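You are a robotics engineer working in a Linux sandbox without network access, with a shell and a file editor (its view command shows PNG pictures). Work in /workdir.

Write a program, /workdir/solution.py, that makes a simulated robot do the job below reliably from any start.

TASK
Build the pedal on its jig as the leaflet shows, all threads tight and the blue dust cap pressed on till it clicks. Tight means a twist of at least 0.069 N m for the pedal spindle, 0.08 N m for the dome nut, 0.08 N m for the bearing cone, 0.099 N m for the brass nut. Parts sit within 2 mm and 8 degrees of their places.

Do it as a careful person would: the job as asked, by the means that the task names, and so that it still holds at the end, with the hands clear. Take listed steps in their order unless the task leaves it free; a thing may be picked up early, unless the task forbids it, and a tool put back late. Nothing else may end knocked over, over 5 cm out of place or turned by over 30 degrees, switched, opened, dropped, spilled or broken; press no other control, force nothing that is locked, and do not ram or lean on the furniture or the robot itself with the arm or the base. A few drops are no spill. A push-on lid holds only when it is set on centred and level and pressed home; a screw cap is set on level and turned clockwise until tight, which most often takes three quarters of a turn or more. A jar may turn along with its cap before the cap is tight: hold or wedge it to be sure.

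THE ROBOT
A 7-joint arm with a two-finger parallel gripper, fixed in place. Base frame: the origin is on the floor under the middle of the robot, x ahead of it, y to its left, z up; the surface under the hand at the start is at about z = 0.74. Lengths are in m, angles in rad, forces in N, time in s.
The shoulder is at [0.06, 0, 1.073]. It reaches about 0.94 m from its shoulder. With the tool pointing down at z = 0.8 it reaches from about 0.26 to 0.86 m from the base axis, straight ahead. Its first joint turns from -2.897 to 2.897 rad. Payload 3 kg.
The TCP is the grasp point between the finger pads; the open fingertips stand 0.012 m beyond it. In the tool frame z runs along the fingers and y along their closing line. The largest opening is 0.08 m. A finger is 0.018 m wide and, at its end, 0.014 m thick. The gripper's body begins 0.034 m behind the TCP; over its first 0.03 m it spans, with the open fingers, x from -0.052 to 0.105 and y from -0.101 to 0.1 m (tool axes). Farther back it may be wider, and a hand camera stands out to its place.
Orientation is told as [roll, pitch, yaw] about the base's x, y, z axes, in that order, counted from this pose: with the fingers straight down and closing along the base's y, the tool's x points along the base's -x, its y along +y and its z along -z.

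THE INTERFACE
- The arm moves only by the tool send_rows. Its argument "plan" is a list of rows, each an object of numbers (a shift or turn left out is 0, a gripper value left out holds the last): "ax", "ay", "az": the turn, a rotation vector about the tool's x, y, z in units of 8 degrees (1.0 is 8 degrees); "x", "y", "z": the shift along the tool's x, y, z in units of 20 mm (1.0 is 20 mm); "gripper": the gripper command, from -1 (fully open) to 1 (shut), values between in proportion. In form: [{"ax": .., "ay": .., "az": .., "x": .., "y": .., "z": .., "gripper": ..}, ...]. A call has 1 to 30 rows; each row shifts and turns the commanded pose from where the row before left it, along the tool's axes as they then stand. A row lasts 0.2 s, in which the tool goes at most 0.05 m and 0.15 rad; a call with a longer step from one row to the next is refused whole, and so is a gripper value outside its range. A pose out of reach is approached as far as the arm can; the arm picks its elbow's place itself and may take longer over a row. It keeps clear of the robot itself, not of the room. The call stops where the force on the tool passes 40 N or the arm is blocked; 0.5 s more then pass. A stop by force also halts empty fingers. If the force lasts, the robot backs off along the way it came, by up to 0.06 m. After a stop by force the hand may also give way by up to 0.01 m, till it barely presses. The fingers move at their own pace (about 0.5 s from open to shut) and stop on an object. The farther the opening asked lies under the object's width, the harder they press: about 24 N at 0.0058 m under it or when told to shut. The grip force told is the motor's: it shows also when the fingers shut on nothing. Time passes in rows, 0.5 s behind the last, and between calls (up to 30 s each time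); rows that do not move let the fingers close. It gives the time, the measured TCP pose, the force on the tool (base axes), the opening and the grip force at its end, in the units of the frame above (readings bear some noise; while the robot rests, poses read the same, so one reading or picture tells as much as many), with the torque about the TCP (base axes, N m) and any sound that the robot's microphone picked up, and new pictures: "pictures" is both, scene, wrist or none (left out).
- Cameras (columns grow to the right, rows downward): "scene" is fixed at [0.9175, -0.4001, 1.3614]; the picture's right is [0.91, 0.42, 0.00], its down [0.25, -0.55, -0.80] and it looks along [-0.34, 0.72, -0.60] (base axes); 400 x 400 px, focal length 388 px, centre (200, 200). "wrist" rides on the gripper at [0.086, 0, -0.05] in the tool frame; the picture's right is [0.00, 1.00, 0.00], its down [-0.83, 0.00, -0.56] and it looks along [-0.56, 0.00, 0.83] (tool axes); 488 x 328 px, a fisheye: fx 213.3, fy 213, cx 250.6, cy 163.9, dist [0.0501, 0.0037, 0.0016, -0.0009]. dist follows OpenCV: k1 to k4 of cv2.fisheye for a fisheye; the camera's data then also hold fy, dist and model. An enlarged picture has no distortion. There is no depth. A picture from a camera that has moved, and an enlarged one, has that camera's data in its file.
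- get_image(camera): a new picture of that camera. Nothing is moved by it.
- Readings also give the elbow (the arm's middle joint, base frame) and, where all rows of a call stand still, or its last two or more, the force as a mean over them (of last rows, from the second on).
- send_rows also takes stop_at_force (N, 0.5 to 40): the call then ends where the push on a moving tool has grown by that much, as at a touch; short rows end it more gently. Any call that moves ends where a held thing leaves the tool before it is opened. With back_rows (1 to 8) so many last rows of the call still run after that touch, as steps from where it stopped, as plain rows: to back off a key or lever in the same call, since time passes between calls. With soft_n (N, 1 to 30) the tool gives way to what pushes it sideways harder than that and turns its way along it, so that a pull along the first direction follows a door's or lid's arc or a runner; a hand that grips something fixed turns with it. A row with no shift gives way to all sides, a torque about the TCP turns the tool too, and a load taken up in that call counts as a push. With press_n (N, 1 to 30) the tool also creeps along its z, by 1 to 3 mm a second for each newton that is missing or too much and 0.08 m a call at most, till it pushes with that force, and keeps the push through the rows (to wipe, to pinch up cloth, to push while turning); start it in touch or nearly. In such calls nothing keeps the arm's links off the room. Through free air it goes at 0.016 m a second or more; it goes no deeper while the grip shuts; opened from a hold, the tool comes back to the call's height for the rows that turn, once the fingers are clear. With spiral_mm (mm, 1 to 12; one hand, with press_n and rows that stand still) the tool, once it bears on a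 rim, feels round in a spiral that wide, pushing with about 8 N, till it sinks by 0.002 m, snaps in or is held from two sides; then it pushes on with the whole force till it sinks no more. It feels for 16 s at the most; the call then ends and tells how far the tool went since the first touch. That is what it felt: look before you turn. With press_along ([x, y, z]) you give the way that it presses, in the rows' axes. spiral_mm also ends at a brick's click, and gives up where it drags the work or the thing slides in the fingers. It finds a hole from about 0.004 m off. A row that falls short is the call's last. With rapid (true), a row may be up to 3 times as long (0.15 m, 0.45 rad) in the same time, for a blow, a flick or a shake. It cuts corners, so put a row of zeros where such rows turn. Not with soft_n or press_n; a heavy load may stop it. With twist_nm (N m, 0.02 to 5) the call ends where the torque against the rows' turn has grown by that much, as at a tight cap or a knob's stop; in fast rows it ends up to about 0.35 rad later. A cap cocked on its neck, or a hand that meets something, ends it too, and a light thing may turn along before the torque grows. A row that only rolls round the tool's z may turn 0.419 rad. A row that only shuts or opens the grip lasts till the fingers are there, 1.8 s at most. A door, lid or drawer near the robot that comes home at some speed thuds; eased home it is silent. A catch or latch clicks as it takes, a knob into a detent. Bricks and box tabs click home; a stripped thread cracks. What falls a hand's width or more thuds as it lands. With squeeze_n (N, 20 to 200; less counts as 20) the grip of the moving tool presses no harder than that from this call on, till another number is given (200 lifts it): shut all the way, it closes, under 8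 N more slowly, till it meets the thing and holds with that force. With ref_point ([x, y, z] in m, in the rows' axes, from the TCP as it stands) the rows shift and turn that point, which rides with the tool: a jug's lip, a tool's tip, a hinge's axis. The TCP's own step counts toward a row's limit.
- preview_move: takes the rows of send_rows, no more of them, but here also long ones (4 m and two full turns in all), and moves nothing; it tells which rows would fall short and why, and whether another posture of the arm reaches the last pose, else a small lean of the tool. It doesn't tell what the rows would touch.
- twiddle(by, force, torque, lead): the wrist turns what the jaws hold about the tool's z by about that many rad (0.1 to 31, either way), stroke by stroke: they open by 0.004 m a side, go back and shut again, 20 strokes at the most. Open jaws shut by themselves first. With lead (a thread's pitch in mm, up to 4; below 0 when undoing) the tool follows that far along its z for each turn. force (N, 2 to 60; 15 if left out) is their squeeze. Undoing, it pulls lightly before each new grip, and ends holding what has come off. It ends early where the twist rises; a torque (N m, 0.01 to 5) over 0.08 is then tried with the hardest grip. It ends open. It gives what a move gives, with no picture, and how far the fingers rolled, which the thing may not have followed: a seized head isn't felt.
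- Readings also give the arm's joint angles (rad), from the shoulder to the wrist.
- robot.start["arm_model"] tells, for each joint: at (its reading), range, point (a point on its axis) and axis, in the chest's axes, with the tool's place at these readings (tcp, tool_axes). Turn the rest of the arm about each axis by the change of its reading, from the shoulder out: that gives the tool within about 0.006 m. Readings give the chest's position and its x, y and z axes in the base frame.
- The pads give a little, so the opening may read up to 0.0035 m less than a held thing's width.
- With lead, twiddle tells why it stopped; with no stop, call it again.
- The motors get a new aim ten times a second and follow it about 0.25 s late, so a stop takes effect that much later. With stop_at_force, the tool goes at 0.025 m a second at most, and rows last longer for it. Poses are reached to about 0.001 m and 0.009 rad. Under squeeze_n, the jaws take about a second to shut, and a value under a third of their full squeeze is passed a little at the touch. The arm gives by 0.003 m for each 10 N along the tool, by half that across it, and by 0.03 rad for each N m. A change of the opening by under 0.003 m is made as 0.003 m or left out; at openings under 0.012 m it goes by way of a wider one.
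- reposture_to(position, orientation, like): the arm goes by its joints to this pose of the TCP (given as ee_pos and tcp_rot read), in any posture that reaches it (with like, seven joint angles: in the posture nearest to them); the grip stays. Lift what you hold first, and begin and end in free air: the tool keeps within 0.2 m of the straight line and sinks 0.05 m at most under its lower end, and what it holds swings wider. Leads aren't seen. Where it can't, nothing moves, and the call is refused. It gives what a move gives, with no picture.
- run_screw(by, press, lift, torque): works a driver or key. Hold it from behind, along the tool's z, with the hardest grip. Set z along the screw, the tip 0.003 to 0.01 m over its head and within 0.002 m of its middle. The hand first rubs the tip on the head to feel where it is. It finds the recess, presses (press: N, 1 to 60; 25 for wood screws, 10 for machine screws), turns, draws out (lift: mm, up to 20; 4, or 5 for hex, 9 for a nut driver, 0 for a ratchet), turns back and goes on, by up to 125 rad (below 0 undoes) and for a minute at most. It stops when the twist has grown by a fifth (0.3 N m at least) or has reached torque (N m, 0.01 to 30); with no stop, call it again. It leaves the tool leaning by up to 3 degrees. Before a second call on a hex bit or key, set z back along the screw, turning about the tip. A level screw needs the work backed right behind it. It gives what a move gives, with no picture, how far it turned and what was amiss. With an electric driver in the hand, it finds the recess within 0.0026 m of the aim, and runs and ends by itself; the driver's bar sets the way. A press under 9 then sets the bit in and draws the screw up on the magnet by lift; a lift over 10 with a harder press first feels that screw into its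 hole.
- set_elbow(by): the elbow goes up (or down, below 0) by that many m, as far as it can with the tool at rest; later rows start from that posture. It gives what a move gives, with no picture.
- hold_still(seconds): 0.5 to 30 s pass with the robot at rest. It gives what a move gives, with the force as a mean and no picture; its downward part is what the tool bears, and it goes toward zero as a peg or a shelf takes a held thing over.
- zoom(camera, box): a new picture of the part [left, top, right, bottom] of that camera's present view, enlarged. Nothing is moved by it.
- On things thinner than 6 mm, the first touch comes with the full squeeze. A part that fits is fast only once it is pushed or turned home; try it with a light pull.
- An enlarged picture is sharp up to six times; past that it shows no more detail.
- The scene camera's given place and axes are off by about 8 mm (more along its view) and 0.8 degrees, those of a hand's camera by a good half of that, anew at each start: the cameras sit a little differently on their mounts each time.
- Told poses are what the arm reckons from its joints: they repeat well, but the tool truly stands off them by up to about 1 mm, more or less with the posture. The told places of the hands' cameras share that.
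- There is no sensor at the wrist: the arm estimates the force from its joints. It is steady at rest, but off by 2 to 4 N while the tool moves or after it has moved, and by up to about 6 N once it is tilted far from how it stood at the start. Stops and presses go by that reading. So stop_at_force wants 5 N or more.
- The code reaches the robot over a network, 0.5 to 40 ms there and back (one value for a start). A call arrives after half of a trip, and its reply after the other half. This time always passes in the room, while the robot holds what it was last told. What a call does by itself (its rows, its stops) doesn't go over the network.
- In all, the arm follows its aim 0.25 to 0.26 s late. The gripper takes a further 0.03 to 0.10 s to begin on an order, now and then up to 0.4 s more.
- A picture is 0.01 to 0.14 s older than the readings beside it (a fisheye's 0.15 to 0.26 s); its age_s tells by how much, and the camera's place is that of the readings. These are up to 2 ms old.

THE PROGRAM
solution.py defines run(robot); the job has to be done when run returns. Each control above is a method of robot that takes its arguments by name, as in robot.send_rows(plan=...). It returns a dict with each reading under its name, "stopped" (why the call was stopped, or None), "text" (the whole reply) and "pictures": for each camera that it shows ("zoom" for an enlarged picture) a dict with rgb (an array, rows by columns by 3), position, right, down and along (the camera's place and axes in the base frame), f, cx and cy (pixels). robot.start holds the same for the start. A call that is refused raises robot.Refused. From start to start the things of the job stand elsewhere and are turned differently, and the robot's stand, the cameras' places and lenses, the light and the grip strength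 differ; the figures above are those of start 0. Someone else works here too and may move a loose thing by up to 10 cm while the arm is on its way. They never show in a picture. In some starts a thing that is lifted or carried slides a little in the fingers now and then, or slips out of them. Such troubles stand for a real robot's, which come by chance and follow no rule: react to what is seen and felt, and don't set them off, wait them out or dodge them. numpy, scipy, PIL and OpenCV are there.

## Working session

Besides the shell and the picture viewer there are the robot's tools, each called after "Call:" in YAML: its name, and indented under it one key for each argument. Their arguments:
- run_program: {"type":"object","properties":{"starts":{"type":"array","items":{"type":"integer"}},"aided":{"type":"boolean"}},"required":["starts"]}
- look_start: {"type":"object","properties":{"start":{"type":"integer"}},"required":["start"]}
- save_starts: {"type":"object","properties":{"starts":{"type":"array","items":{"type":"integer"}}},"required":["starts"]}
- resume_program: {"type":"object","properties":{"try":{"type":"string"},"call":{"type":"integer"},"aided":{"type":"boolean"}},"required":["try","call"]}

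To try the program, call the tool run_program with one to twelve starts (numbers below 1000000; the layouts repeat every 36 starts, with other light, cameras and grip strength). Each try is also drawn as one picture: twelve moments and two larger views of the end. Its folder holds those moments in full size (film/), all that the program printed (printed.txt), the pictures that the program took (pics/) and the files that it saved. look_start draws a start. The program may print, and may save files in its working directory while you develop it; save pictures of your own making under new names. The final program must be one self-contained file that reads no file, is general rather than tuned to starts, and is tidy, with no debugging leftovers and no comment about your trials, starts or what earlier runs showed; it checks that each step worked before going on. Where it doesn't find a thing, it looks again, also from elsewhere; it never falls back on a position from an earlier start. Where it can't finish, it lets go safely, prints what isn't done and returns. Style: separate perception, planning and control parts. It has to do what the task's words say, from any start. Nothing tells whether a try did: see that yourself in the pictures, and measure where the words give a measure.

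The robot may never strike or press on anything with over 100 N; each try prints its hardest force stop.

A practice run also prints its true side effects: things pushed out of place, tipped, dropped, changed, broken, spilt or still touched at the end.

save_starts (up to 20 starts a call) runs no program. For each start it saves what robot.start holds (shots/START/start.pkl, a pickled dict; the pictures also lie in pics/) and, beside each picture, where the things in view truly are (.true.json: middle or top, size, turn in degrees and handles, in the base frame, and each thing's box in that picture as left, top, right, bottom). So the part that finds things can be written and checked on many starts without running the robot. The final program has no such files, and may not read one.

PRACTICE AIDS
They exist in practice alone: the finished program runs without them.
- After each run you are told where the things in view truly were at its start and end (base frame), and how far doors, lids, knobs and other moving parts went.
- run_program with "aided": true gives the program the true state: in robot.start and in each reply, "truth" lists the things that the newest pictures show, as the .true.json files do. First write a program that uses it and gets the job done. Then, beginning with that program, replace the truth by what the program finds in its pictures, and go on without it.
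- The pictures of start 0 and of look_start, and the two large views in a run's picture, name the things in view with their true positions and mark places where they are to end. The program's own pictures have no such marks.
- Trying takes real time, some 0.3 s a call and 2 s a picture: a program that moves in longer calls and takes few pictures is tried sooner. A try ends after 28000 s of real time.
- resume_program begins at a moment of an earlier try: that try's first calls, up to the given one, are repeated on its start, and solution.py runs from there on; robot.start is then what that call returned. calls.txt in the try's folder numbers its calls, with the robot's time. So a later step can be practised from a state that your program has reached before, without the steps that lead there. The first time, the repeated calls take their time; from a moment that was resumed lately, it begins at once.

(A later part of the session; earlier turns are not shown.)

```bash
cd /workdir; cat src/00_geometry.py src/14_kinds.py src/16_steps.py src/20_world.py
```

```text
"""Builds the block pedal on its jig.

The file has four parts: models (shapes of the parts, the fixtures and the hand), perception
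(model-based vision with the wrist camera), planning (kinematics, clearance, grasps) and
control (motions and the steps of the leaflet).
"""
import copy
import functools
import itertools
import math
import operator
from dataclasses import dataclass

import cv2
import numpy as np
from scipy.spatial import ConvexHull, cKDTree
from scipy.spatial.transform import Rotation

MM = 0.001
DEG = math.pi / 180
X, Y, Z = np.eye(3)
rating = operator.itemgetter(0)     # sorts tuples that begin with a score or a cost


def unit(v):
    v = np.asarray(v, float)
    return v / np.maximum(np.linalg.norm(v, axis=-1, keepdims=True), 1e-12)


def wrap(angle, period=2 * math.pi):
    return (angle + period / 2) % period - period / 2


def rot(vector):
    """Rotation matrix of a rotation vector."""
    return cv2.Rodrigues(np.asarray(vector, float))[0]


def rotvec(matrix):
    return Rotation.from_matrix(matrix).as_rotvec()


def turn_onto(a, b):
    """The shortest rotation that takes direction a to direction b."""
    a, b = unit(a), unit(b)
    axis = np.cross(a, b)
    if np.linalg.norm(axis) < 1e-9:
        axis = np.cross(a, X if abs(a[0]) < 0.9 else Y)
    return rot(unit(axis) * math.atan2(np.linalg.norm(np.cross(a, b)), a @ b))


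def heading(v):
    return math.atan2(v[1], v[0])


def along(angle):
    return np.array([math.cos(angle), math.sin(angle), 0.0])


class Pose:
    """A rigid transform; `a @ b` chains two and `a(points)` maps points."""

    def __init__(self, p=(0, 0, 0), R=None):
        self.p = np.array(p, float)
        self.R = np.eye(3) if R is None else np.array(R, float)

    def __matmul__(self, other):
        return Pose(self.R @ other.p + self.p, self.R @ other.R)

    def __call__(self, points):
        return np.asarray(points) @ self.R.T + self.p

    def inv(self):
        return Pose(-self.R.T @ self.p, self.R.T)

    def shifted(self, by):
        return Pose(self.p + by, self.R)

    def turned(self, vector, about=None):
        """Turned by a rotation vector (outer axes) about a point, by default its origin."""
        about = self.p if about is None else about
        R = rot(vector)
        return Pose(about + R @ (self.p - about), R @ self.R)

    def toward(self, other, share):
        return Pose(self.p + share * (other.p - self.p), self.R @ rot(share * rotvec(self.R.T @ other.R)))

    def gap(self, other):
        """Distance and angle to another pose."""
        return np.linalg.norm(self.p - other.p), np.linalg.norm(rotvec(self.R.T @ other.R))

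    @property
    def yaw(self):
        return heading(self.R[:, 0])

    @property
    def tilt(self):
        return math.acos(np.clip(self.R[2, 2], -1, 1))


def upright(p, yaw=0.0):
    return Pose(p, rot(yaw * Z))


def between(start, end, step, turn):
    """Poses on the straight way to `end`, at most `step` and `turn` apart."""
    distance, angle = start.gap(end)
    n = max(1, math.ceil(max(distance / step, angle / turn) - 1e-9))
    return [start.toward(end, (i + 1) / n) for i in range(n)]


UNSEEN, WOOD, BOARD, METAL, BLACK, TEAL, BLUE, RED, AMBER, BRASS = range(10)


@dataclass(eq=False)
class Kind:
    """What there is to know about a sort of thing in order to find it and to take it."""

    shape: Shape
    colour: int
    period: int = 0         # degrees about its axis after which it looks the same; 0 if it is round
    rests: tuple = ()       # directions, other than its axis, that point up when it lies still
    pinches: tuple = ()     # closing line, width and contact points (mm) of each way to grip it; best first
    reversible: bool = False    # whether it works either way up
    squeeze: float = 200    # the hardest grip that it may get (N)
    soft: bool = False      # whether shut jaws would squash it

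    def orientations(self, step, ups=None):
        """Its attitudes on a level surface, about `step` apart."""
        for up in ups or (Z, *self.rests):
            on_end = abs(up[2]) == 1
            period = self.period * DEG if on_end else 2 * math.pi
            for share in steps(period, step)[1:]:
                yield rot(share * period * Z) @ turn_onto(up, Z)

    def turns(self):
        """The turns about its axis that leave it looking the same."""
        return [Pose(R=rot(angle * DEG * Z)) for angle in range(0, 360, self.period or 15)]

    def twins(self):
        """The same with its reversals."""
        return self.turns + [pose.turned(math.pi * X, self.shape.centre) for pose in self.turns if self.reversible]

    def nearest_rest(self, up):
        """The direction nearest to `up` (its own axes) that points up in one of its rests."""
        turns = [twin.R for twin in self.twins] + [rot(heading(up) * Z)] * (not self.period)
        return max((R @ unit(rest) for rest in (Z, *self.rests) for R in turns), key=lambda rest: rest @ up)


KINDS = {
    'spindle': Kind(spindle_shape(), BLACK, 0, [(1, 0, -0.09)], [(X, 10.8, [(0, 0, 96), (0, 0, 70)])]),
    'seal': Kind(ring_shape(14.1, 10.1, 0, 4.5).done(), RED, 0, [], [(X, 28.2, [(0, 0, 2.6)])], True, 20, True),
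    'cage': Kind(cage_shape(), BOARD, 0, [], [(X, 21.6, [(0, 0, 2.5)])], True, 20),
    'rod plate': Kind(rod_plate_shape(), METAL, 180, [(0, 0.98, -0.18), (0.98, 0, -0.19)],
                      [(X, 65.8, [(0, 0, 68), (0, 0, 50), (0, 0, 30)]), (Y, 5.8, [(30, 0, 66), (30, 0, 40)])]),
    'barrel': Kind(barrel_shape(), METAL, 0, [X], [(X, 17, [(0, 0, 61), (0, 0, 45)])], True),
    'block': Kind(block_shape(), BLACK, 360, [-Z, X, -X, Y, -Y],
                  [(Y, 25.4, [(3, 0, 60), (3, 0, 48), (3, 0, 35), (3, 0, 12)]),
                   (X, 28.7, [(3.35, 0, 60), (3.35, 0, 45), (3.35, 0, 15)]), (Z, 69.8, [(3, 0, 34.9)])]),
    'reflector': Kind(Shape().prism(box(3.7, 15.6), 0, 57.9).done(), AMBER, 180, [X],
                      [(Y, 15.6, [(0, 0, 55), (0, 0, 42)]), (X, 3.7, [(0, 0, 53)])], True, 20),
    'cup plate': Kind(cup_plate_shape(), METAL, 180, [-Z], [(Y, 34, [(0, 0, 2)]), (Y, 28.2, [(32, 0, 2)])]),
    'dome nut': Kind(dome_nut_shape(), METAL, 60, [-Z, X], [(X, 11, [(0, 0, 5.5)]), (Y, 12.7, [(0, 0, 5)])]),
    'cone': Kind(cone_shape(), BLACK, 60, [-Z, (0.96, 0, -0.29)], [(X, 15, [(0, 0, 9.5)]), (Y, 19.5, [(0, 0, 4)])]),
    'washer': Kind(ring_shape(9, 4.8, 0, 2).done(), METAL, 0, [], [(X, 18, [(0, 0, 2)])], True, 20),
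    'brass nut': Kind(Shape(1.0).prism(hexagon(13), 0, 7).circle(4.1, 7).circle(4.1, 0).done(), BRASS, 60,
                      [X], [(X, 13, [(0, 0, 5)]), (Y, 15, [(0, 0, 3.5)])], True),
    'cap': Kind(Shape().lathe([(15.5, 0), (15.5, 24.1), (12, 28.1)]).circle(13.4, 0).done(), BLUE, 0,
                [-Z, X], [(X, 31, [(0, 0, 19), (0, 0, 13), (0, 0, 7)])], squeeze=20, soft=True),
}
JIG = Kind(jig_shape(), TEAL, 360)
LEAFLET = Kind(leaflet_shape(), METAL, 360)

# What each board carries when it is stocked: the part and the place of its foot (mm).
STOCK = ([('seal', -61, -94, 24), ('cage', -1, -94, 22), ('cage', 59, -94, 22), ('cup plate', -1, -42, 24),
          ('barrel', 39, 82, 10), ('spindle', -46, 82, 12), ('rod plate', -1, 17, 17.5)],
         [('washer', 0, -40, 22), ('cone', -58, -40, 20), ('brass nut', 58, -40, 20), ('cap', 58, 20, 10),
          ('reflector', -58, 21, 10), ('reflector', 0, 21, 10), ('block', -48, 84, 10), ('block', 38, 83, 10),
          ('dome nut', -30, -93, 18), ('dome nut', 30, -93, 18)])
BOARDS = (Kind(board_shape([((-61, -94), (12, 24), (9, 28)), ((-1, -94), (9, 22), (5.2, 25)),
                            ((59, -94), (9, 22), (5.2, 25)), ((-1, -42), (9, 24), (4.5, 28)),
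                            ((-1, 17), (10, 22), (4.8, 28)), ((39, 82), (5, 30)), ((-46, 82), (12, 31))]), BOARD),
          Kind(board_shape([((0, -40), (7.5, 22), (3.4, 24)), ((-58, -40), (5.3, 20), (3.3, 30)),
                            ((58, -40), (5.3, 20), (3.3, 26)), ((58, 20), (12, 17)),
                            ((-30, -93), (4.5, 18), (2.2, 23)), ((30, -93), (4.5, 18), (2.2, 23)),
                            ((-48, 84), (2.8, 25)), ((38, 83), (2.8, 25))], holders=[(-58, 21), (0, 21)]), BOARD))
BLANK = board_shape([])

TIPS = 12 * MM      # how far the fingers reach beyond the TCP
FINGERS = {side: finger_shape(side) for side in (1, -1)}
PALM = Shape().solid(box(56, 202), -100, box(50, 202), -34).done(halo=0)
HAND = hand_shape()
CAMERA_MOUNT = Pose(np.array([87.55, 0.61, -51.0]) * MM, rot([-0.46816, -0.46731, 1.51953]))



@dataclass(frozen=True)
class Thread:
    """How a part is screwed on. Heights are in mm."""

    pitch: float
    torque: float       # well above the least that counts as tight (N m)
    bites: float        # height of its foot above the bench where the thread begins to hold it up
    grip: float         # height of the TCP above its foot while it is turned
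    lowest: float = 0   # height above the bench under which the turning fingers would meet other parts

    def level(self, foot):
        """The TCP's height for turning the part with its foot at that height."""
        return max(foot + self.grip, self.lowest)


@dataclass(frozen=True)
class Step:
    """A step of the leaflet. Heights are those of the part's foot above the bench, in mm."""

    part: str
    mate: int           # the step whose part it goes onto; None for the jig
    x: float            # its place along the mate's x axis
    turn: float         # degrees between its x axis and the mate's
    entry: float        # where it meets the mate
    release: float      # from where down it may be let go
    seat: float
    thread: Thread = None
    snaps: bool = False
    deepest: float = None   # for a part that would tip the pedal if it were pushed in farther
    lean: float = 0         # of the hand, in degrees, so that it passes the spindle
    better: 'Step' = None   # another way to do the step, taken where there is room for it


DOME_THREAD = Thread(1.0, 0.13, 145.5, 13.5, 156.5)
STEPS = (
    Step('spindle', None, 0, 0, 46.3, 43, 34.4, Thread(1.2, 0.12, 41.2, 100)),
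    Step('seal', 0, 0, 0, 163.3, 135, 55.7, better=Step('seal', 0, 0, 0, 163.3, 58, 55.7, lean=55)),
    Step('cage', 0, 0, 0, 163.3, 135, 61.1),
    Step('rod plate', 0, 0, 0, 159, 64, 60.3),
    Step('barrel', 0, 0, 0, 163.3, 110, 67.4),
    Step('block', 3, 30, 0, 146.1, 108, 67.2),
    Step('block', 3, -30, 180, 146.1, 108, 67.2),
    Step('reflector', 5, 13.35, 0, 137, 130, 77, deepest=128),
    Step('reflector', 6, 13.35, 0, 137, 130, 77, deepest=128),
    Step('cup plate', 3, 0, 0, 163.3, 141.5, 137),
    Step('dome nut', 3, 30, 0, 146.1, 147.2, 139.3, DOME_THREAD),
    Step('dome nut', 3, -30, 0, 146.1, 147.2, 139.3, DOME_THREAD),
    Step('cage', 0, 0, 0, 163.3, 153, 140),
    Step('cone', 0, 0, 0, 163.3, 157, 142.6, Thread(1.0, 0.13, 149.5, 17.5)),
    Step('washer', 0, 0, 0, 163.3, 160, 154.5),
    Step('brass nut', 0, 0, 0, 163.3, 163.8, 156.4, Thread(1.0, 0.16, 162.4, 13)),
    Step('cap', 0, 0, 0, 163.3, 147, 139.5, snaps=True),
)
SWEEP = 110 * DEG   # of one stroke on a thread, centred where the jaws close across the pedal

class Thing:
    """Something on the bench. It has no pose while its place is unknown."""

    def __init__(self, name, kind, pose=None, deck=None, home=None):
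        self.name, self.kind, self.shape, self.pose = name, kind, kind.shape, pose
        self.deck = deck    # half length, half width and height of a flat top that things can stand on
        self.home = home    # the board that has a peg for it, and its place there

    @property
    def centre(self):
        return self.pose(self.shape.centre)

    def uprightness(self, pose):
        """1 if it is the right way up in that pose, 0 if it lies and -1 if it is upside down."""
        return abs(pose.R[2, 2]) if self.kind.reversible else pose.R[2, 2]


class World:
    """What the robot knows of the bench."""

    def __init__(self):
        self.level = 0.74
        self.jig = Thing('jig', JIG, deck=(0.056, 0.037, 0.01))
        self.leaflet = Thing('leaflet', LEAFLET)
        self.boards = [Thing('board', kind, deck=(0.087, 0.117, 0.01)) for kind in BOARDS]
        self.clutter = []
        self.built = []         # the parts of the steps that are done
        self.table = None       # the corners of the table's top
        self.parts = [Thing(name, KINDS[name], home=(board, np.array(place) * MM))
                      for board, stock in zip(self.boards, STOCK) for name, *place in stock]

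    def known(self, without=()):
        things = [self.jig, self.leaflet] + self.boards + self.clutter + self.parts
        return [thing for thing in things if thing.pose is not None and thing not in without]

    def bodies(self, without=()):
        return [(thing.shape, thing.pose) for thing in self.known(without)]

    def floor(self, points):
        """Height of the table, board or jig base under each point."""
        heights = np.full(np.shape(points)[:-1], self.level)
        for thing in [self.jig] + self.boards:
            if thing.pose is not None:
                local = (points - thing.pose.p) @ thing.pose.R
                heights[(np.abs(local[..., :2]) < thing.deck[:2]).all(-1)] = self.level + thing.deck[2]
        return heights

    def taken(self, part, pose):
        """Whether another part fills the room that this one would take in that pose."""
        core = pose(part.shape.core)
        return any(np.mean(other.shape.distance(other.pose.inv()(core)) < 0) > 0.6
                   for other in self.parts if other is not part and other.pose is not None)

    def bears(self, part, pose):
        """Whether the part could lie there, on the table or on something that stands on it."""
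        corners = pose(part.shape.hull)
        on_table = cv2.pointPolygonTest(np.float32(self.table[:, :2]), pose(part.shape.centre)[:2], True) > -6 * MM
        return on_table and -6 * MM < (corners[:, 2] - self.floor(corners)).min() < 6 * MM

    def loose(self):
        return [part for part in self.parts if part not in self.built]

    def fixed(self):
        return [self.jig, self.leaflet] + self.boards + self.built

    def part_for(self, step):
        return next(part for part in self.loose() if part.name == step.part)

    def peg(self, part):
        board, place = part.home
        return board.pose @ Pose(place)

    def on_peg(self, part, within=8 * MM):
        return part.pose is not None and np.linalg.norm(self.peg(part)(part.shape.centre) - part.centre) < within

    def mate(self, step):
        return self.jig if step.mate is None else self.built[step.mate]

    def seat(self, step, height=None):
        """The pose of a step's part in line with its mate's mouth, at its seat or another height (mm)."""
        mate = self.mate(step).pose
        mouth = mate([step.x * MM, 0, self.level + step.entry * MM - mate.p[2]])
        height = step.seat if height is None else height
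        yaw = mate.yaw if self.mate(step).kind.period else self.jig.pose.yaw
        return upright([*mouth[:2], self.level + height * MM], yaw + step.turn * DEG)

    def height(self, pose):
        """Of a pose above the bench, in mm."""
        return (pose.p[2] - self.level) / MM

    def in_line(self, part, step, below):
        """Whether the part stands in line with its seat, with its foot under that height."""
        if part.pose is None:
            return False
        seat = self.seat(step, self.height(part.pose))
        off = np.linalg.norm(part.centre - seat(part.shape.centre))
        return off < (3.5 if step.x else 2) * MM and part.pose.tilt < 8 * DEG and step.seat - 2 < self.height(part.pose) < below

    def support(self, part, point):
        """The height of what a part would rest on at that point: a peg of its kind, or the floor."""
        pegs = [self.peg(other).p for other in self.parts if other.kind is part.kind]
        return next((peg[2] for peg in pegs if np.linalg.norm((peg - point)[:2]) < 6 * MM), self.floor(point))

    def settled(self, part, pose, sight=Z):
        """The nearest pose along a line of sight in which the part rests flat on something, or None."""
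        centre = pose(part.shape.centre)
        R = turn_onto(pose.R @ part.kind.nearest_rest(pose.R[2]), Z) @ pose.R
        pose = Pose(centre - R @ part.shape.centre, R)
        lowest = pose(part.shape.hull)[:, 2].min()
        for reach in sorted(np.arange(-24, 25, 2) * MM, key=abs):
            height = self.support(part, centre + reach * sight / sight[2])
            if abs(lowest + reach - height) < 1.1 * MM:
                return pose.shifted((height - lowest) * sight / sight[2])
        return None
```

```bash
cd /workdir; cat src/60_arm.py src/62_hand.py src/64_scout.py
```

```text
# ----------------------------------------------------------------------------------------------
# Control
# ----------------------------------------------------------------------------------------------

class Trouble(Exception):
    """A step did not go as planned."""


class Arm:
    """Moves the tool to poses of the calibrated frame and keeps the latest readings."""

    def __init__(self, robot):
        self.robot = robot
        self.kinematics = Kinematics(robot.start)
        self.calibration = Calibration(self.kinematics)
        self.sounds = []
        self._read(robot.start)
        self._aim = self._told

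    def _read(self, reply):
        self.joints = np.array(reply['joint angles'], float)
        self.opening, self.squeeze = reply['opening'], reply['gripper_force']
        self.sounds += [line for line in reply.get('text', '').splitlines() if line.startswith('heard')]
        self._told = Pose(reply['ee_pos'], Rotation.from_euler('xyz', reply['tcp_rot']).as_matrix() @ DOWN)
        self._error = self.calibration.arm(self.joints)
        self.pose = self._error @ self._told
        self._settled = False
        return reply

    def sighted(self, tool):
        """Takes the tool's pose from the camera's, which is read more finely."""
        self.pose = tool

    @property
    def aim(self):
        return self._error @ self._aim

    def settle(self):
        if not self._settled:
            self.wait(0.5)

    def wait(self, seconds):
        self._read(self.robot.hold_still(seconds=seconds))
        self._settled = True

    def _rows(self, poses):
        rows, last = [], self._aim
        for pose in poses:
            pose = self._error.inv() @ pose
            step = last.inv() @ pose
            values = np.r_[step.p / 0.02, rotvec(step.R) / (8 * DEG)]
            rows.append({k: float(v) for k, v in zip(('x', 'y', 'z', 'ax', 'ay', 'az'), values)})
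            last = pose
        return rows, last

    def run(self, poses, openings=(), **options):
        """Passes through the poses; gives the reason if the robot stopped on the way.

        `openings` holds pairs of a pose's number and the opening that the jaws get there.
        """
        for first in range(0, len(poses), 30):
            rows, last = self._rows(poses[first:first + 30])
            for number, opening in openings:
                if 0 <= number - first < 30:
                    rows[number - first]['gripper'] = float(np.clip(1 - opening / 0.04, -1, 1))
            before = self._aim
            reply = self._read(self.robot.send_rows(plan=rows, **options))
            stopped, self._aim = reply['stopped'], last
            if stopped and "row's line" in stopped:
                way = unit(last.p - before.p)
                self._aim = Pose(last.p + way * ((self._told.p - last.p) @ way), last.R)
            elif stopped:
                self._aim = self._told
            slack = 1 if np.linalg.norm(reply['contact_force']) < 6 else 4
            if np.dot(self._aim.gap(self._told), (1 / (3 * MM), 1 / (2 * DEG))) > slack:
                self._aim = self._told
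            if stopped:
                return stopped
        return None

    def move(self, target, step=0.035, turn=0.13, **options):
        return self.run(between(self.aim, target, step, turn), **options)

    def shift(self, by, step=0.01, **options):
        return self.move(self.aim.shifted(by), step, **options)

    def grip(self, opening, **options):
        self.run([self.aim], [(0, opening)], **options)
        self._settled = True

    def align(self, target, point):
        """Moves to the target and corrects the aim until a point of the tool is plumb with its place there."""
        stopped = self.move(target, 0.01)
        for _ in range(2):
            self.settle()
            error = (target(point) - self.pose(point)) * [1, 1, 0]
            if stopped or np.linalg.norm(error) < 0.6 * MM:
                break
            stopped = self.shift(error)
        return stopped

    def reposture(self, goal):
        """Turns the joints evenly to a posture, in stages short enough to keep the tool near its course."""
        start = self.joints
        for share in steps(np.abs(goal - start)[:6].max(), 1.3)[1:]:
            joints = start + share * (goal - start)
            told = self.kinematics.chain(joints)[2]
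            angles = Rotation.from_matrix(told.R @ DOWN).as_euler('xyz')
            reply = self._read(self.robot.reposture_to(position=told.p.tolist(), orientation=angles.tolist(),
                                                       like=joints.tolist()))
            self._aim = self._told if reply['stopped'] else told
            if reply['stopped']:
                return reply['stopped']
        return None

    def twiddle(self, **options):
        """Gives whether the twist reached the torque asked for."""
        reply = self._read(self.robot.twiddle(**options))
        self._aim = self._told
        return 'rose to the torque' in reply['text']



class Hand:
    """Travels over the bench, takes parts and lets them go."""

    def __init__(self, arm, planner):
        self.arm, self.planner, self.world = arm, planner, planner.world
        self.part = self.grip = None    # what it holds, and how

    def holds(self, width):
        """Whether the jaws press on something of about that width."""
        return max(width - 5 * MM, MM) < self.arm.opening < width + 2.2 * MM and self.arm.squeeze > 1

    def check(self, stopped=None):
        """Raises Trouble if the part is gone from the jaws or a move was cut short."""
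        if self.part and not self.holds(self.grip.width):
            name, self.part = self.part.name, None
            raise Trouble(f'the {name} slipped out of the jaws')
        if stopped:
            raise Trouble(stopped)

    def travel(self, goal, joints, opening=None):
        """Goes to a pose over everything in the way. The jaws narrow as it sets out, and widen when it is there."""
        arm, space = self.arm, self.planner.space()
        load = self.part and (self.part.shape, self.grip.hold)
        narrowing = [(0, opening)] if opening is not None and opening < arm.opening else []
        path = space.route(arm.aim, arm.joints, goal, joints, arm.opening, load)
        postures = arm.kinematics.follow(arm.joints, path)
        if not postures or np.abs(postures[-1] - joints).max() > 0.6 or not all(map(space.arm_fits, postures[::2])):
            swing = space.swing(arm.aim, arm.joints, goal, arm.opening, load)
            if swing is None:
                raise Trouble('there is no way for the arm')
            self.check(arm.move(swing[0], 0.03))
            self.check(arm.reposture(swing[1]))
            path = between(arm.aim, goal, 0.03, 0.13)
        self.check(arm.run(path, narrowing))
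        if np.dot(arm.pose.gap(goal), (1 / (8 * MM), 1 / (5 * DEG))) > 1:
            raise Trouble('the arm fell short')
        if opening is not None and opening > arm.opening + 2 * MM:
            arm.grip(opening)

    def hover(self, stop, opening=None):
        self.travel(stop.tool.shifted(stop.rise * Z), stop.joints, opening)

    def lower(self, z, force, step=5 * MM):
        """Goes straight down until the TCP is at that height or meets that force; gives how far it is short."""
        start, drop = self.arm.aim, self.arm.pose.p[2] - z
        near, end = (start.shifted(-depth * Z) for depth in (max(drop - 4 * MM, 0), drop))
        self.arm.run(between(start, near, step, 1) + between(near, end, 1.5 * MM, 1), stop_at_force=force)
        self.check()
        return self.arm.pose.p[2] - z

    def rise(self, z):
        self.check(self.arm.shift((z - self.arm.pose.p[2]) * Z, 8 * MM))

    def take(self, part, grip, top):
        """From above a part, goes down, grips it and lifts it back to the height `top`."""
        arm, tool = self.arm, part.pose @ grip.hold.inv()
        self.check(arm.align(tool.shifted((top - tool.p[2]) * Z), grip.hold(grip.contact)))
        if self.lower(tool.p[2], 12) < 2.5 * MM:
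            arm.settle()
            before, opening = arm.pose.inv() @ part.pose, arm.opening
            arm.grip(grip.width - 4 * MM if part.kind.soft else 0, squeeze_n=part.kind.squeeze)
            if self.holds(grip.width):
                R = turn_onto(before.R @ grip.hold.R[1], Y) @ before.R
                hold = Pose(before(grip.contact) * [1, 0, 1] - R @ grip.contact, R)
                self.part, self.grip, part.pose = part, Grip(hold, grip.contact, grip.width), None
                return self.rise(top)
            arm.grip(opening)
        self.planner.failures.append(tool)
        self.rise(top)
        raise Trouble(f'the jaws missed the {part.name}')

    def release(self, opening):
        part, self.part = self.part, None
        part.pose = self.arm.pose @ self.grip.hold
        self.arm.grip(opening)

    def stroke(self, drop, opening):
        """Grips what is between the jaws, turns it clockwise while sinking a little, lets go and turns back."""
        start, shares = self.arm.aim, np.arange(1, 6) / 5
        forth = [start @ Pose(share * drop * Z, rot(share * SWEEP * Z)) for share in shares]
        back = [start @ Pose(drop * Z, rot((1 - share) * SWEEP * Z)) for share in shares]
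        self.check(self.arm.run([start] + forth + forth[-1:] * 2 + back, [(0, 0), (7, opening)], squeeze_n=20))


# Places of the camera and middles of its pictures for an overview (jig's frame), a second choice after the first.
OVERVIEWS = ([((0.22, -0.18), 0.12, 0.62), ((-0.02, -0.18), -0.02, 0.76), ((-0.26, -0.18), -0.2, 0.62)],
             [((0.32, 0.03), 0.18, 0.62), ((0.05, 0.02), 0, 0.9), ((-0.32, 0.03), -0.3, 0.62)])
# Heading (from the jig's y axis), lean, distance and height of the camera for each calibration view.
JIG_VIEWS = ((0, 20, 0.19, 0.19), (55, 0, 0.1, 0.2), (105, 0, 0.1, 0.19), (0, 0, 0.09, 0.19), (-55, 0, 0.1, 0.2),
             (-105, 0, 0.1, 0.19))


class Scout:
    """Moves the camera about and keeps the picture of the world up to date."""

    def __init__(self, robot, hand):
        self.robot, self.hand = robot, hand
        self.arm, self.planner, self.world = hand.arm, hand.planner, hand.world
        self.eye = Eye(robot, self.arm)

    def stand(self, eye, yaw, lean=0.0):
        """Takes the camera to a point or near it, if it can."""
        station = self.planner.station(self.planner.space(), eye, yaw, lean)
        if station:
            self.hand.travel(*station, 0.08)
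        return bool(station)

    def picture(self, points, margin=6 * MM):
        view = self.eye.close(points, margin)
        if view is None:
            raise Trouble('the camera cannot see the place')
        return view

    def sightings(self):
        """Places where the jig seems to be: in the scene picture, then in pictures from around the robot."""
        level = self.world.level
        yield spot_jig(View(self.robot.get_image(camera='scene')['pictures']['scene']), level)
        for bearing in np.array([40, 0, 80, -40, -80]) * DEG:
            if self.stand(0.45 * along(bearing) + (level + 0.42) * Z, bearing):
                yield spot_jig(self.eye.wide(), level)

    def find_jig(self):
        for fit, point in self.sightings():
            bearing = heading(point)
            if fit > 0.25 and self.stand(point - 0.15 * along(bearing) + 0.38 * Z, bearing):
                view = self.eye.panorama(upright(point, bearing), (0.28, 0.28))
                score, pose = search(JIG, [view], [Pose(point, R) for R in attitudes(JIG)], 0.045, level=True)
                if score > LIKELY:
                    self.world.jig.pose = pose
                    return
        raise Trouble('the jig was not found')

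    def overview(self, stations):
        jig, views = self.world.jig.pose, []
        for place, middle, width in stations:
            if self.stand(jig([*place, 0.39]), jig.yaw + math.pi / 2):
                views.append(self.eye.panorama(jig @ Pose([middle, 0.06, 0]), (width, 0.62)))
        return views

    def calibrate(self):
        """Looks at the jig from several sides and at the fingers, and solves for the camera and the arm."""
        arm, jig, jig_views, finger_views = self.arm, self.world.jig, [], []
        for opening, sides in ((0.02, [0]), (0.05, [1, -1]), (0.08, [1, -1])):
            arm.grip(opening)
            finger_views += [self.picture(arm.pose(side * (opening / 2 + 0.006) * Y), 0.022) for side in sides]
        for extra in (0, 25):
            for turn, lean, distance, height in JIG_VIEWS:
                yaw = jig.pose.yaw + (90 + turn + extra) * DEG
                if self.stand(jig.pose.p - distance * along(yaw) + height * Z, yaw, lean * DEG):
                    jig_views.append(self.picture(jig.pose(JIG.shape.hull), 12 * MM))
            jig.pose = arm.calibration.solve(jig.pose, jig_views, finger_views)
            if len(jig_views) > 3 and edge_support(JIG.shape, jig.pose, jig_views)[0] > 0.55:
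                self.world.level = jig.pose.p[2]
                return
        raise Trouble('the camera could not be calibrated')

    def first_survey(self):
        """Finds the jig and what stands around it, calibrates, and then finds the parts."""
        world, views = self.world, []
        self.find_jig()
        for stations in OVERVIEWS:
            views += self.overview(stations)
            if find_fixtures(world, views):
                break
        else:
            raise Trouble('the boards and the leaflet were not found')
        for part in world.parts:
            part.pose = world.peg(part)
        self.calibrate()
        for view in views:
            self.arm.calibration.apply(view)
        self.survey(views)

    def survey(self, views=None):
        """Finds the boards and the loose parts anew, from a second side if any is missing."""
        world = self.world
        views = views or self.overview(OVERVIEWS[0])
        for part in filter(world.on_peg, world.loose()):
            part.pose = None
        find_fixtures(world, views)
        find_parts(world, views, world.loose())
        missing = [part for part in world.loose() if part.pose is None]
        if missing:
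            find_parts(world, views + self.overview(OVERVIEWS[1]), missing)

    def visit(self, points, other_eye=None):
        """A near picture of some points from a good side."""
        viewpoint = self.planner.viewpoint(self.planner.space(), points, self.arm.joints, other_eye)
        if viewpoint is None:
            raise Trouble('there is no place to look from')
        self.hand.travel(*viewpoint, 0.08)
        return self.picture(points, 12 * MM)

    def look_at(self, part):
        """Takes a part's pose anew from near views, and gives those."""
        views, points = [], part.pose(part.shape.sample)
        while len(views) < 3:
            views.append(self.visit(points, views[-1].pose.p if views else None))
            score, pose, flat = examine(self.world, part, views)
            if score > (LIKELY if len(views) > 1 else SURE if flat else 1):
                part.pose = pose
                return views
        part.pose = None
        raise Trouble(f'the {part.name} is not where it was')

    def confirm(self, part, views):
        """From above a part, refines its pose with one more view."""
        view = self.picture(part.pose(part.shape.hull))
        score, pose, _ = polish(self.world, part, part.pose, views + [view])
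        alone, count = likeness(part.kind, pose, [view], self.world.bodies([part]))
        if score < LIKELY or (count > 30 and alone < 0.7 * LIKELY) or not alike(part.kind, pose, part.pose, 0.2):
            raise Trouble(f'the {part.name} has moved')
        part.pose = pose

    def review_hold(self, views=()):
        """Measures how the part sits in the jaws; gives whether that has changed much."""
        hand = self.hand
        self.arm.settle()
        grip, view = hand.grip, self.picture((self.arm.pose @ hand.grip.hold)(hand.part.shape.hull), 8 * MM)
        hold = measure_hold(hand.part.kind, grip.hold, grip.contact, [view, *views], self.world.bodies())
        hand.grip = Grip(hold, hold.inv()(grip.hold(grip.contact)), grip.width)
        return np.linalg.norm(hold(grip.contact) - grip.hold(grip.contact)) > 1.5 * MM or hold.gap(grip.hold)[1] > 3 * DEG

    def review_entry(self, step):
        """Looks at the held part and at the mouth of its mate.

        Gives whether the part has slid in the jaws, how well the mouth shows, and the step's entry pose.
        """
        hand, world = self.hand, self.world
        self.arm.settle()
        mouth = world.seat(step, step.entry).p
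        view = self.picture([mouth - 8 * MM * Z, mouth + 0.015 * Z], 0.016)
        slid = self.review_hold([view])
        others = world.bodies([world.mate(step)]) + [(hand.part.shape, view.tool @ hand.grip.hold)]
        return slid, *measure_seat(world, step, view, others)

    def inspect(self, part, step, expected):
        """Finds a part on the line of its seat, from two sides or, if in doubt, from three."""
        world = self.world
        heights = (step.seat, expected + 6 if part.pose else step.entry)
        points = np.vstack([world.seat(step, height)(part.shape.sample) for height in heights])
        views = [self.visit(points)]
        for _ in range(2):
            views.append(self.visit(points, views[-1].pose.p))
            score, pose = find_in_line(world, part, step, views, expected)
            if score > SURE and abs(world.height(pose) - expected) < 1.2:
                break
        part.pose = pose if score > LIKELY else None
```

```bash
cd /workdir; cat src/42_space.py src/44_grasp.py
```

```text
class Space:
    """The bench as an obstacle to the hand, the arm and what the hand holds."""

    def __init__(self, world, kinematics, bodies):
        self.world, self.kinematics = world, kinematics
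        self.bodies = bodies
        self.ceiling = world.level + 0.45
        cloud = np.vstack([np.zeros((0, 3))] + [pose(shape.skin) for shape, pose in bodies])
        self.cloud = cloud[np.argsort(cloud[:, 2])]
        self.heights = self.cloud[:, 2].copy()

    def touches(self, shape, pose, margin, floor_margin=None):
        corners = pose(shape.hull)
        low, high = corners.min(0) - margin, corners.max(0) + margin
        if low[2] < self.world.level + 0.015:
            if (corners[:, 2] - self.world.floor(corners)).min() < (margin if floor_margin is None else floor_margin):
                return True
        near = self.cloud[slice(*np.searchsorted(self.heights, [low[2], high[2]]))]
        near = near[(near[:, 0] > low[0]) & (near[:, 0] < high[0])]
        near = (near[(near[:, 1] > low[1]) & (near[:, 1] < high[1])] - pose.p) @ pose.R
        near = near[((near > shape.low - margin) & (near < shape.high + margin)).all(1)]
        return len(near) > 0 and shape.distance(near).min() < margin

    def hand_fits(self, tool, opening, margin=MM):
        """Whether the fingers keep the margin, and the rest of the hand a little more."""
        floor_margin = margin if margin > 4 * MM else min(0.55 * margin, 0.9 * MM)
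        return not (any(self.touches(FINGERS[side], tool @ Pose(side * opening / 2 * Y), margin, floor_margin)
                        for side in FINGERS) or self.touches(HAND, tool, margin + 1.5 * MM))

    def arm_fits(self, joints):
        points, _, tool = self.kinematics.chain(joints)
        elbow, wrist, flange = points[3], points[5], tool([0, 0, -0.207])
        for a, b, radius in ((elbow, wrist, 0.085), (wrist, flange, 0.07)):
            lowest = min(a[2], b[2]) - radius
            near = self.cloud[np.searchsorted(self.heights, lowest):] - a
            share = np.clip(near @ (b - a) / ((b - a) @ (b - a)), 0, 1)
            if lowest < self.world.level or (np.linalg.norm(near - np.outer(share, b - a), axis=1) < radius).any():
                return False
        return True

    def posture(self, tool):
        """A posture that reaches the pose with the arm clear of everything, or None."""
        joints = self.kinematics.posture(tool)
        return joints if joints is not None and self.arm_fits(joints) else None

    def passable(self, tool, opening, load, margin):
        """`load` is the shape and the hold of what the hand carries, or None."""
        return self.hand_fits(tool, opening, margin) and not (load and self.touches(load[0], tool @ load[1], 0.7 * margin))

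    def route(self, start, joints, goal, goal_joints, opening, load):
        """Poses that lead up, across and down to the goal, crossing as low as is safe."""
        turn, change = wrap(facing(goal) - facing(start)), goal_joints - joints
        turn += 2 * math.pi * round((change[0] + change[2] - change[6] - turn) / (2 * math.pi))
        unturned = Pose(goal.p, rot(-turn * Z) @ goal.R)
        distance, angle = start.gap(unturned)
        sweep = np.linalg.norm((goal.p - start.p)[:2]) + 0.12 * (abs(turn) + angle)
        margin = np.clip(0.3 * sweep, MM, 12 * MM)

        def crossing(height, shares):
            rise = np.maximum(height - np.array([start.p[2], goal.p[2]]), 0)
            return [start.toward(unturned, s).turned(s * turn * Z).shifted(rise @ [1 - s, s] * Z) for s in shares]

        for height in np.arange(min(start.p[2], goal.p[2]), max(goal.p[2], start.p[2], self.ceiling) + 0.01, 0.01):
            if all(self.passable(tool, opening, load, margin) for tool in crossing(height, steps(sweep, 0.015))):
                break
        across = crossing(height, steps(max(distance / 0.036, (abs(turn) + angle) / 0.135), 1))
        up = between(start, across[0], 0.03, 1) + across[:1] if height > start.p[2] else []
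        down = across[-1:] + between(across[-1], goal, 0.03, 1) if height > goal.p[2] else []
        return up + across[1:] + down

    def swing(self, start, joints, goal, opening, load):
        """A pose above the start from which the joints can turn freely to a posture above the goal, and that posture."""
        found = None
        for height in np.arange(max(start.p[2], goal.p[2]), max(goal.p[2], start.p[2], self.ceiling) + 0.02, 0.02):
            first, last = (pose.shifted((height - pose.p[2]) * Z) for pose in (start, goal))
            rising, end = self.kinematics.follow(joints, between(start, first, 0.04, 1)), self.posture(last)
            if rising is None or end is None:
                continue
            found = first, end
            change = end - rising[-1]
            tools = (self.kinematics.chain(rising[-1] + s * change)[2] for s in steps(np.abs(change).max(), 0.06))
            if all(self.passable(tool.shifted(-0.02 * Z), opening, load, 0.025) for tool in tools):
                return found
        return found if found and found[0].p[2] > self.ceiling - 0.05 else None



@dataclass(eq=False)
class Grip:
    """One way in which the jaws can hold a kind of part."""

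    hold: Pose          # the part in the tool's frame
    contact: np.ndarray     # the point of the part that lies between the pads
    width: float
    cost: float = 0


@dataclass
class Stop:
    """A place where the jaws open or shut, reached by a straight way down."""

    tool: Pose
    rise: float         # length of the way down
    opening: float
    joints: np.ndarray
    cost: float


@dataclass
class Plan:
    pose: Pose          # the part's pose as the grip takes it
    grip: Grip
    pick: Stop
    place: Stop

    @property
    def cost(self):
        return self.grip.cost + self.pick.cost + self.place.cost


# Points of the pad (tool's x and z, mm) that can take the contact, and what each costs.
PADS = ((0, 4, 0), (0, 8, 0.3), (4.5, 8.5, 0.9), (-4.5, 8.5, 0.9), (0, 10.5, 3), (5.5, 10.3, 4), (-5.5, 10.3, 4))
# Gap between each open finger and the part, margin to other things, and what each costs.
ROOMS = ((1.8 * MM, 0.8 * MM, 2.5), (3 * MM, 1.6 * MM, 0.9), (5 * MM, 3.5 * MM, 0))
EASY, HARD = 6, 18  # costs of plans: up to the first no detour is sought, from the second on none is tried
HOVER = 9           # mm over its mate at which a part is lined up


@functools.cache
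def grips(kind):
    found = []
    for i, (line, width, points) in enumerate(kind.pinches):
        down = X if line[2] else -Z
        base = np.column_stack([np.cross(line, down), line, down])
        for j, point in enumerate(np.array(points) * MM):
            sides = (0, 180) if point[:2].any() else (0,)
            for lean, side in itertools.product(range(-180, 180, 5), sides):
                R = base @ rot(lean * DEG * Y) @ rot(side * DEG * Z)
                for x, z, cost in PADS:
                    hold = Pose(point - R @ [x * MM, 0, z * MM], R).inv()
                    found.append(Grip(hold, point, width * MM, 1.5 * i + 0.5 * j + cost))
    return found


def lean_of(tool):
    return math.acos(np.clip(-tool.R[2, 2], -1, 1))


def wrist_cost(joints):
    """Prefers postures with the last joint near the middle of its range and the arm not at full stretch."""
    return 0.08 * (joints[6] + 0.785) ** 2 + 0.15 * joints[2] ** 2 + 3 * max(0, 0.85 - joints[3])


class Planner:
    """Finds grips that suit both the place where a part lies and the place where it is to go."""

    def __init__(self, world, kinematics):
        self.world, self.kinematics = world, kinematics
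        self.failures = []      # tool poses at which a grasp went wrong

    def space(self, without=()):
        return Space(self.world, self.kinematics, self.world.bodies(without))

    def fitting(self, part, step, limit=HARD, ignoring=()):
        """The best way to take a part straight to its step, or None."""
        space = self.space([part, *ignoring])
        return self.cheapest(space, part, lambda grip: self.lean_cost(grip, step),
                             lambda grip: self.install(space, part, grip, step), limit)

    def transfer(self, part, ignoring=()):
        """The best way to take a part to a roomy spot and leave it there more upright, or None."""
        space = self.space([part, *ignoring])
        spots = self.spots(part, space)
        plan = self.cheapest(space, part, lambda grip: self.landing(grip, part.kind)[0],
                             lambda grip: next(self.set_downs(space, part, grip, spots), None), 60)
        if plan and (plan.place.tool @ plan.grip.hold).tilt > 45 * DEG:
            least = math.inf
            for stop in itertools.islice(self.set_downs(space, part, plan.grip, spots), 30):
                pose = stop.tool @ plan.grip.hold
                cost = self.prospect(space, part, self.world.settled(part, pose) or pose)
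                if cost + stop.cost < least:
                    plan.place, least = stop, cost + stop.cost
                if cost < 1:
                    break
        return plan

    def prospect(self, space, part, pose):
        """How much dearer than in the open it will be to turn the part up from that pose."""
        alone = Space(self.world, self.kinematics, [(part.shape, pose)])
        options = sorted(((cost + self.landing(grip, part.kind)[0], seen_as, grip)
                          for cost, seen_as, grip in self.candidates(part.kind, pose)), key=rating)
        feasible = (cost for cost, seen_as, grip in options[:15] if self.pick(space, alone, seen_as, grip))
        return next(feasible, options[0][0] + 10) - options[0][0]

    def obstacle(self, part, step=None):
        """Another loose part without which this one could be moved, or fitted with ease; or None."""
        near = self.world.seat(step).p if step else part.centre
        others = [other for other in self.world.loose() if other is not part and other.pose is not None
                  and np.linalg.norm((other.centre - near)[:2]) < 0.16 and not self.world.on_peg(other)]
        for other in sorted(others, key=lambda other: np.linalg.norm(other.centre - near)):
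            if self.fitting(part, step, EASY, [other]) if step else self.transfer(part, [other]):
                return other
        return None

    def awkward(self):
        """Rehearses the steps to come. Gives the stray parts that would be hard to take or in the way."""
        world = copy.copy(self.world)
        world.parts = [part if part in world.built else copy.copy(part) for part in world.parts]
        world.built = list(world.built)
        real, rehearsal, found = dict(zip(world.parts, self.world.parts)), Planner(world, self.kinematics), []
        for step in STEPS[len(world.built):]:
            part = world.part_for(step)
            if part.pose is not None and not world.on_peg(part) and not rehearsal.fitting(part, step, EASY):
                found.append(rehearsal.obstacle(part, step) or part)
                found[-1].pose = None
            part.pose = world.seat(step)
            world.built.append(part)
        return [real[part] for part in found]

    def cheapest(self, space, part, least_cost, place, limit):
        """The best plan that costs less than the limit. `place` gives the stop where a grip ends."""
        alone = Space(self.world, self.kinematics, [(part.shape, part.pose)])
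        place, best, patience = functools.cache(place), None, 20
        options = [(cost + least_cost(grip), pose, grip) for cost, pose, grip in self.candidates(part.kind, part.pose)]
        for bound, pose, grip in sorted(options, key=rating):
            if bound > limit or patience == 0:
                break
            pick = self.pick(space, alone, pose, grip)
            if pick and place(grip):
                plan, patience = Plan(pose, grip, pick, place(grip)), patience - 1
                if plan.cost < limit:
                    best, limit = plan, plan.cost
        return best

    def candidates(self, kind, pose):
        """Grips of a part in that pose that keep the hand above the table, with their least costs."""
        if not kind.period:
            toward = pose.R[2] if 10 * DEG < pose.tilt < 170 * DEG else self.world.jig.pose.R[:, 0] @ pose.R
            pose = pose @ Pose(R=rot(heading(toward) * Z))
        options = grips(kind)
        tools = [grip.hold.inv() for grip in options]
        Rs, ps = np.array([tool.R for tool in tools]), np.array([tool.p for tool in tools])
        outline = np.vstack([HAND.hull, FINGERS[1].hull, FINGERS[-1].hull])
        found = []
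        for twin in kind.twins:
            seen_as = pose @ twin
            ups = seen_as.R[2] @ Rs
            lean, slant = np.arccos(np.clip(-ups[:, 2], -1, 1)), np.arcsin(np.clip(np.abs(ups[:, 1]), 0, 1))
            low = (ups @ outline.T).min(1) + seen_as(ps)[:, 2]
            for i in np.flatnonzero((lean < 66 * DEG) & (slant < 32 * DEG) & (low > self.world.level + 0.4 * MM)):
                found.append((options[i].cost + self.pick_cost(lean[i], slant[i]), seen_as, options[i]))
        return found

    @staticmethod
    def pick_cost(lean, slant):
        return (lean / (30 * DEG)) ** 2 + lean / (60 * DEG) + (slant / (15 * DEG)) ** 2

    @staticmethod
    def lean_cost(grip, step):
        off = abs(lean_of(grip.hold) / DEG - step.lean)
        return (off / 25) ** 2 + off / 30 + 0.4 * (off > 1) if off < (11 if step.lean else 96) else math.inf

    @staticmethod
    def room(space, tools, width):
        """The widest opening with which the hand fits at all the poses, and its cost; or None."""
        found = None
        for gap, margin, cost in ROOMS:
            opening = min(max(width + 2 * gap, 0.0125), 0.08)
            if not all(space.hand_fits(tool, opening, margin) for tool in tools):
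                break
            found = opening, cost
        return found

    @staticmethod
    def shade(space, tool, points):
        """The share of the points that other things hide from the hand's camera."""
        return np.mean(hidden_from((tool @ CAMERA_MOUNT).p, points, space.bodies))

    def stop(self, space, tool, rise, width, cost, turned=()):
        """The stop at a tool pose, if the hand and the arm can get down to it."""
        above = [tool.shifted(height * MM * Z) for height in (0, 7, 15, 30, 50, 80, 120)]
        room = self.kinematics.within_reach(tool) and self.room(space, above + list(turned), width)
        if not room:
            return None
        top = tool.shifted(rise * Z)
        joints = space.posture(top)
        postures = joints is not None and self.kinematics.follow(joints, between(top, tool, 0.05, 1) + list(turned))
        if not postures or not space.arm_fits(postures[-1]):
            return None
        return Stop(tool, rise, room[0], joints, cost + room[1] + max(map(wrist_cost, [joints] + postures[-1:])))

    def pick(self, space, alone, pose, grip):
        tool, (shape, _) = pose @ grip.hold.inv(), alone.bodies[0]
        if not (self.kinematics.within_reach(tool) and space.hand_fits(tool, grip.width + 3.6 * MM, 0.8 * MM)
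                and alone.hand_fits(tool, grip.width + 1.4 * MM, 0.4 * MM)):
            return None
        rise = max(pose(shape.hull)[:, 2].max() - tool.p[2] + 0.022, 0.02)
        cost = self.pick_cost(lean_of(tool), math.asin(abs(tool.R[2, 1])))
        cost += sum(4 for failed in self.failures if np.dot(tool.gap(failed), (50, 3)) < 1)
        stop = self.stop(space, tool, rise, grip.width, cost)
        if stop is None or not all(alone.hand_fits(tool.shifted(s * rise * Z), stop.opening) for s in (0.25, 0.5, 0.75)):
            return None
        stop.cost += 3 * self.shade(space, tool.shifted(rise * Z), pose(shape.core[:12]))
        return stop

    def install(self, space, part, grip, step):
        """The best stop at which the hand can let a part go onto the pedal."""
        world = self.world
        depth = step.release - (step.deepest or step.seat)
        heights = step.release - depth * steps(depth, 2.5 if depth > 5 else 1)
        seats = [world.seat(step, height) for height in heights]
        crowd = Space(world, self.kinematics, [body for body in world.bodies(world.fixed()) if body in space.bodies])
        if any(crowd.touches(part.shape, seat, 3 * MM) for seat in seats[::-3]):
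            return None
        if step.thread:
            return self.first_stroke(space, step, grip)
        found = []
        for turn in part.kind.turns[::1 if part.kind.period else 2]:
            tools = [seat @ turn @ grip.hold.inv() for seat in seats]
            for gap, margin, _ in ROOMS:
                free = list(itertools.takewhile(lambda tool: space.hand_fits(tool, grip.width + 2 * gap, margin), tools))
                if free:
                    cost = 1.2 * (len(tools) - len(free)) / (len(tools) - 1) + self.lean_cost(grip, step)
                    cost += 0.2 * abs(tools[0].R[:, 1] @ world.jig.pose.R[:, 0])
                    found.append((cost, free[-1], (step.entry + HOVER - heights[len(free) - 1]) * MM))
        best = None
        for cost, tool, rise in sorted(found, key=rating):
            stop = (best is None or cost < best.cost) and self.stop(space, tool, rise, grip.width, cost)
            if stop:
                stop.cost += self.shade(space, tool, seats[-1](part.shape.core[:12]))
                best = stop if best is None or stop.cost < best.cost else best
        return best

    def first_stroke(self, space, step, grip):
        """The stop at which a held part meets its thread, with room to give it the first turn."""
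        tool = self.world.seat(step, step.thread.bites) @ grip.hold.inv()
        for extra, middles in enumerate(((0, 180), (90, 270), (45, 135, 225, 315))):
            stop = self.stroke(space, step, tool, grip.width, middles)
            if stop:
                stop.cost += extra + self.lean_cost(grip, step)
                return stop
        return None

    def screwing(self, space, step):
        """The stop from which the later strokes on a thread begin, at their lowest."""
        tool = Pose(self.world.seat(step, step.thread.level(step.seat)).p, tool_axes(0))
        return self.stroke(space, step, tool, KINDS[step.part].pinches[0][1] * MM, (0, 180))

    def stroke(self, space, step, tool, width, middles):
        """The best stop for a stroke about the thread's axis that is centred on one of the headings."""
        axis, found = self.world.seat(step).p, []
        for middle in middles:
            start = tool.turned((self.world.jig.pose.yaw + middle * DEG + SWEEP / 2 - facing(tool)) * Z, axis)
            turned = [start.turned(-share * SWEEP * Z, axis) for share in (0.25, 0.5, 0.75, 1)]
            found.append(self.stop(space, start, (step.entry + HOVER - step.thread.bites) * MM, width, 0, turned))
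        return min(filter(None, found), key=lambda stop: stop.cost, default=None)

    def pressing(self, space, step):
        """The stop at which the shut fingertips rest on top of a part that is in its seat."""
        top = self.world.seat(step).p + (KINDS[step.part].shape.high[2] + TIPS) * Z
        found = [self.stop(space, Pose(top, tool_axes(yaw * DEG)), 0.02, 0, 0) for yaw in range(0, 360, 45)]
        return min(filter(None, found), key=lambda stop: stop.cost, default=None)

    @staticmethod
    @functools.cache
    def landing(grip, kind):
        """The cost, the hand's lean and the TCP's height for setting a part down as upright as can be."""
        size = kind.shape.high - kind.shape.low
        leans = np.arange(-55, 56, 5) * DEG
        ups = np.stack([-np.sin(leans), 0 * leans, -np.cos(leans)], 1)
        heights = -(ups @ grip.hold(kind.shape.hull).T).min(1)
        clear = heights + np.minimum((ups @ HAND.hull.T).min(1) - 3 * MM, (ups @ FINGERS[1].hull.T).min(1) - 0.7 * MM) > 0
        best = math.inf, 0, 0
        for lean, up, height in zip(leans[clear], ups[clear] @ grip.hold.R, heights[clear]):
            rest = kind.nearest_rest(up)
            topple, on_end = math.acos(min(1, rest @ up)) / DEG, abs(rest[2]) > 0.9
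            if topple < (6 if on_end and size[2] > 0.035 else 24) and not (on_end and size.min() < 0.22 * size[2]):
                tilt = 1 - (abs(rest[2]) if kind.reversible else rest[2])
                best = min(best, (14 * tilt + 0.15 * topple + (lean / (30 * DEG)) ** 2, lean, height))
        return best

    def spots(self, part, space):
        """Bare places on the table within easy reach, roomiest first."""
        world, points = self.world, self.world.jig.pose(0.02 * lattice(19, 15, 0))
        edge = np.array([cv2.pointPolygonTest(np.float32(world.table[:, :2]), point[:2], True) for point in points])
        gap = cKDTree(space.cloud[:, :2]).query(points[:, :2])[0] - part.shape.radius / 2
        tall = cKDTree(space.cloud[space.heights > world.level + 0.04, :2]).query(points[:, :2])[0]
        reach = np.linalg.norm((points - self.kinematics.shoulder)[:, :2], axis=1)
        from_jig = np.linalg.norm(points - world.jig.pose.p, axis=1)
        merit = np.minimum(gap, 0.05) + 0.5 * np.minimum(tall, 0.11) + 0.4 * np.minimum(edge, 0.09) - 0.03 * from_jig \
            - 0.4 * np.maximum(np.abs(reach - 0.57) - 0.1, 0)
        merit[(edge < 0.045) | (gap < 0.02) | (from_jig < 0.1) | (reach > 0.76)] = -np.inf
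        found = []
        while len(found) < 6 and merit.max() > -np.inf:
            found.append(points[merit.argmax()])
            merit[np.linalg.norm(points - found[-1], axis=1) < 0.045] = -np.inf
        return found

    def set_downs(self, space, part, grip, spots):
        """The stops at which the hand can leave a part on the table, spot by spot, the better ones first."""
        cost, lean, height = self.landing(grip, part.kind)
        for rank, spot in enumerate(spots if cost < math.inf else []):
            found = []
            for yaw in heading(spot - self.kinematics.shoulder) + np.arange(-180, 180, 30) * DEG:
                tool = Pose(spot + (height + 0.3 * MM) * Z, tool_axes(yaw, lean))
                tool = tool.shifted((spot - (tool @ grip.hold)(part.shape.centre)) * [1, 1, 0])
                found.append(self.stop(space, tool, 0.02, grip.width, cost + 0.3 * rank))
            yield from sorted(filter(None, found), key=lambda stop: stop.cost)

    def station(self, space, eye, yaw, lean=0.0):
        """A tool pose and posture with the camera at a point, or as little nearer the robot as need be."""
        R = tool_axes(yaw, lean)
        inward = unit((self.kinematics.shoulder - eye) * [1, 1, 0])
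        for shift in (0, 0.03, 0.06, -0.03, 0.1, -0.06, 0.15, -0.1, 0.2, -0.15):
            tool = Pose(eye + shift * inward - R @ CAMERA_MOUNT.p, R)
            joints = space.posture(tool) if space.hand_fits(tool, 0.08, 12 * MM) else None
            if joints is not None:
                return tool, joints
        return None

    def viewpoint(self, space, points, joints, other_eye=None):
        """A tool pose and posture for a clear, near look at the points, from another side than `other_eye`."""
        centre, top = points.mean(0), points[:, 2].max()
        options = []
        for yaw, (back, lean), height in itertools.product(
                np.arange(0, 360, 20) * DEG, ((0.01, 0), (0.06, 0), (0.06, 20), (0, -15)), (0.035, 0.07, 0.11, 0.16, 0.22)):
            tool = Pose([*(centre - back * along(yaw))[:2], top + height], tool_axes(yaw, lean * DEG))
            sight = (tool @ CAMERA_MOUNT).p - centre
            cost = 14 * np.linalg.norm(sight) + abs(lean) / 40 + 3 * max(0, 0.6 - unit(sight)[2])
            if other_eye is not None:
                apart = math.acos(np.clip(unit(sight) @ unit(other_eye - centre), -1, 1))
                cost += 5 * max(0, 0.75 - apart) + 0.3 * apart
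            options.append((cost, tool))
        best = math.inf, None
        for cost, tool in sorted(options, key=rating):
            if cost < best[0] and self.kinematics.within_reach(tool) and space.hand_fits(tool, 0.08, 10 * MM):
                cost += 5 * self.shade(space, tool, points)
                posture = space.posture(tool) if cost < best[0] else None
                if posture is not None:
                    cost += 0.15 * abs(posture - joints).max() + 3 * max(0, 0.85 - posture[3])
                    best = min(best, (cost, (tool, posture)), key=rating)
        return best[1]
```

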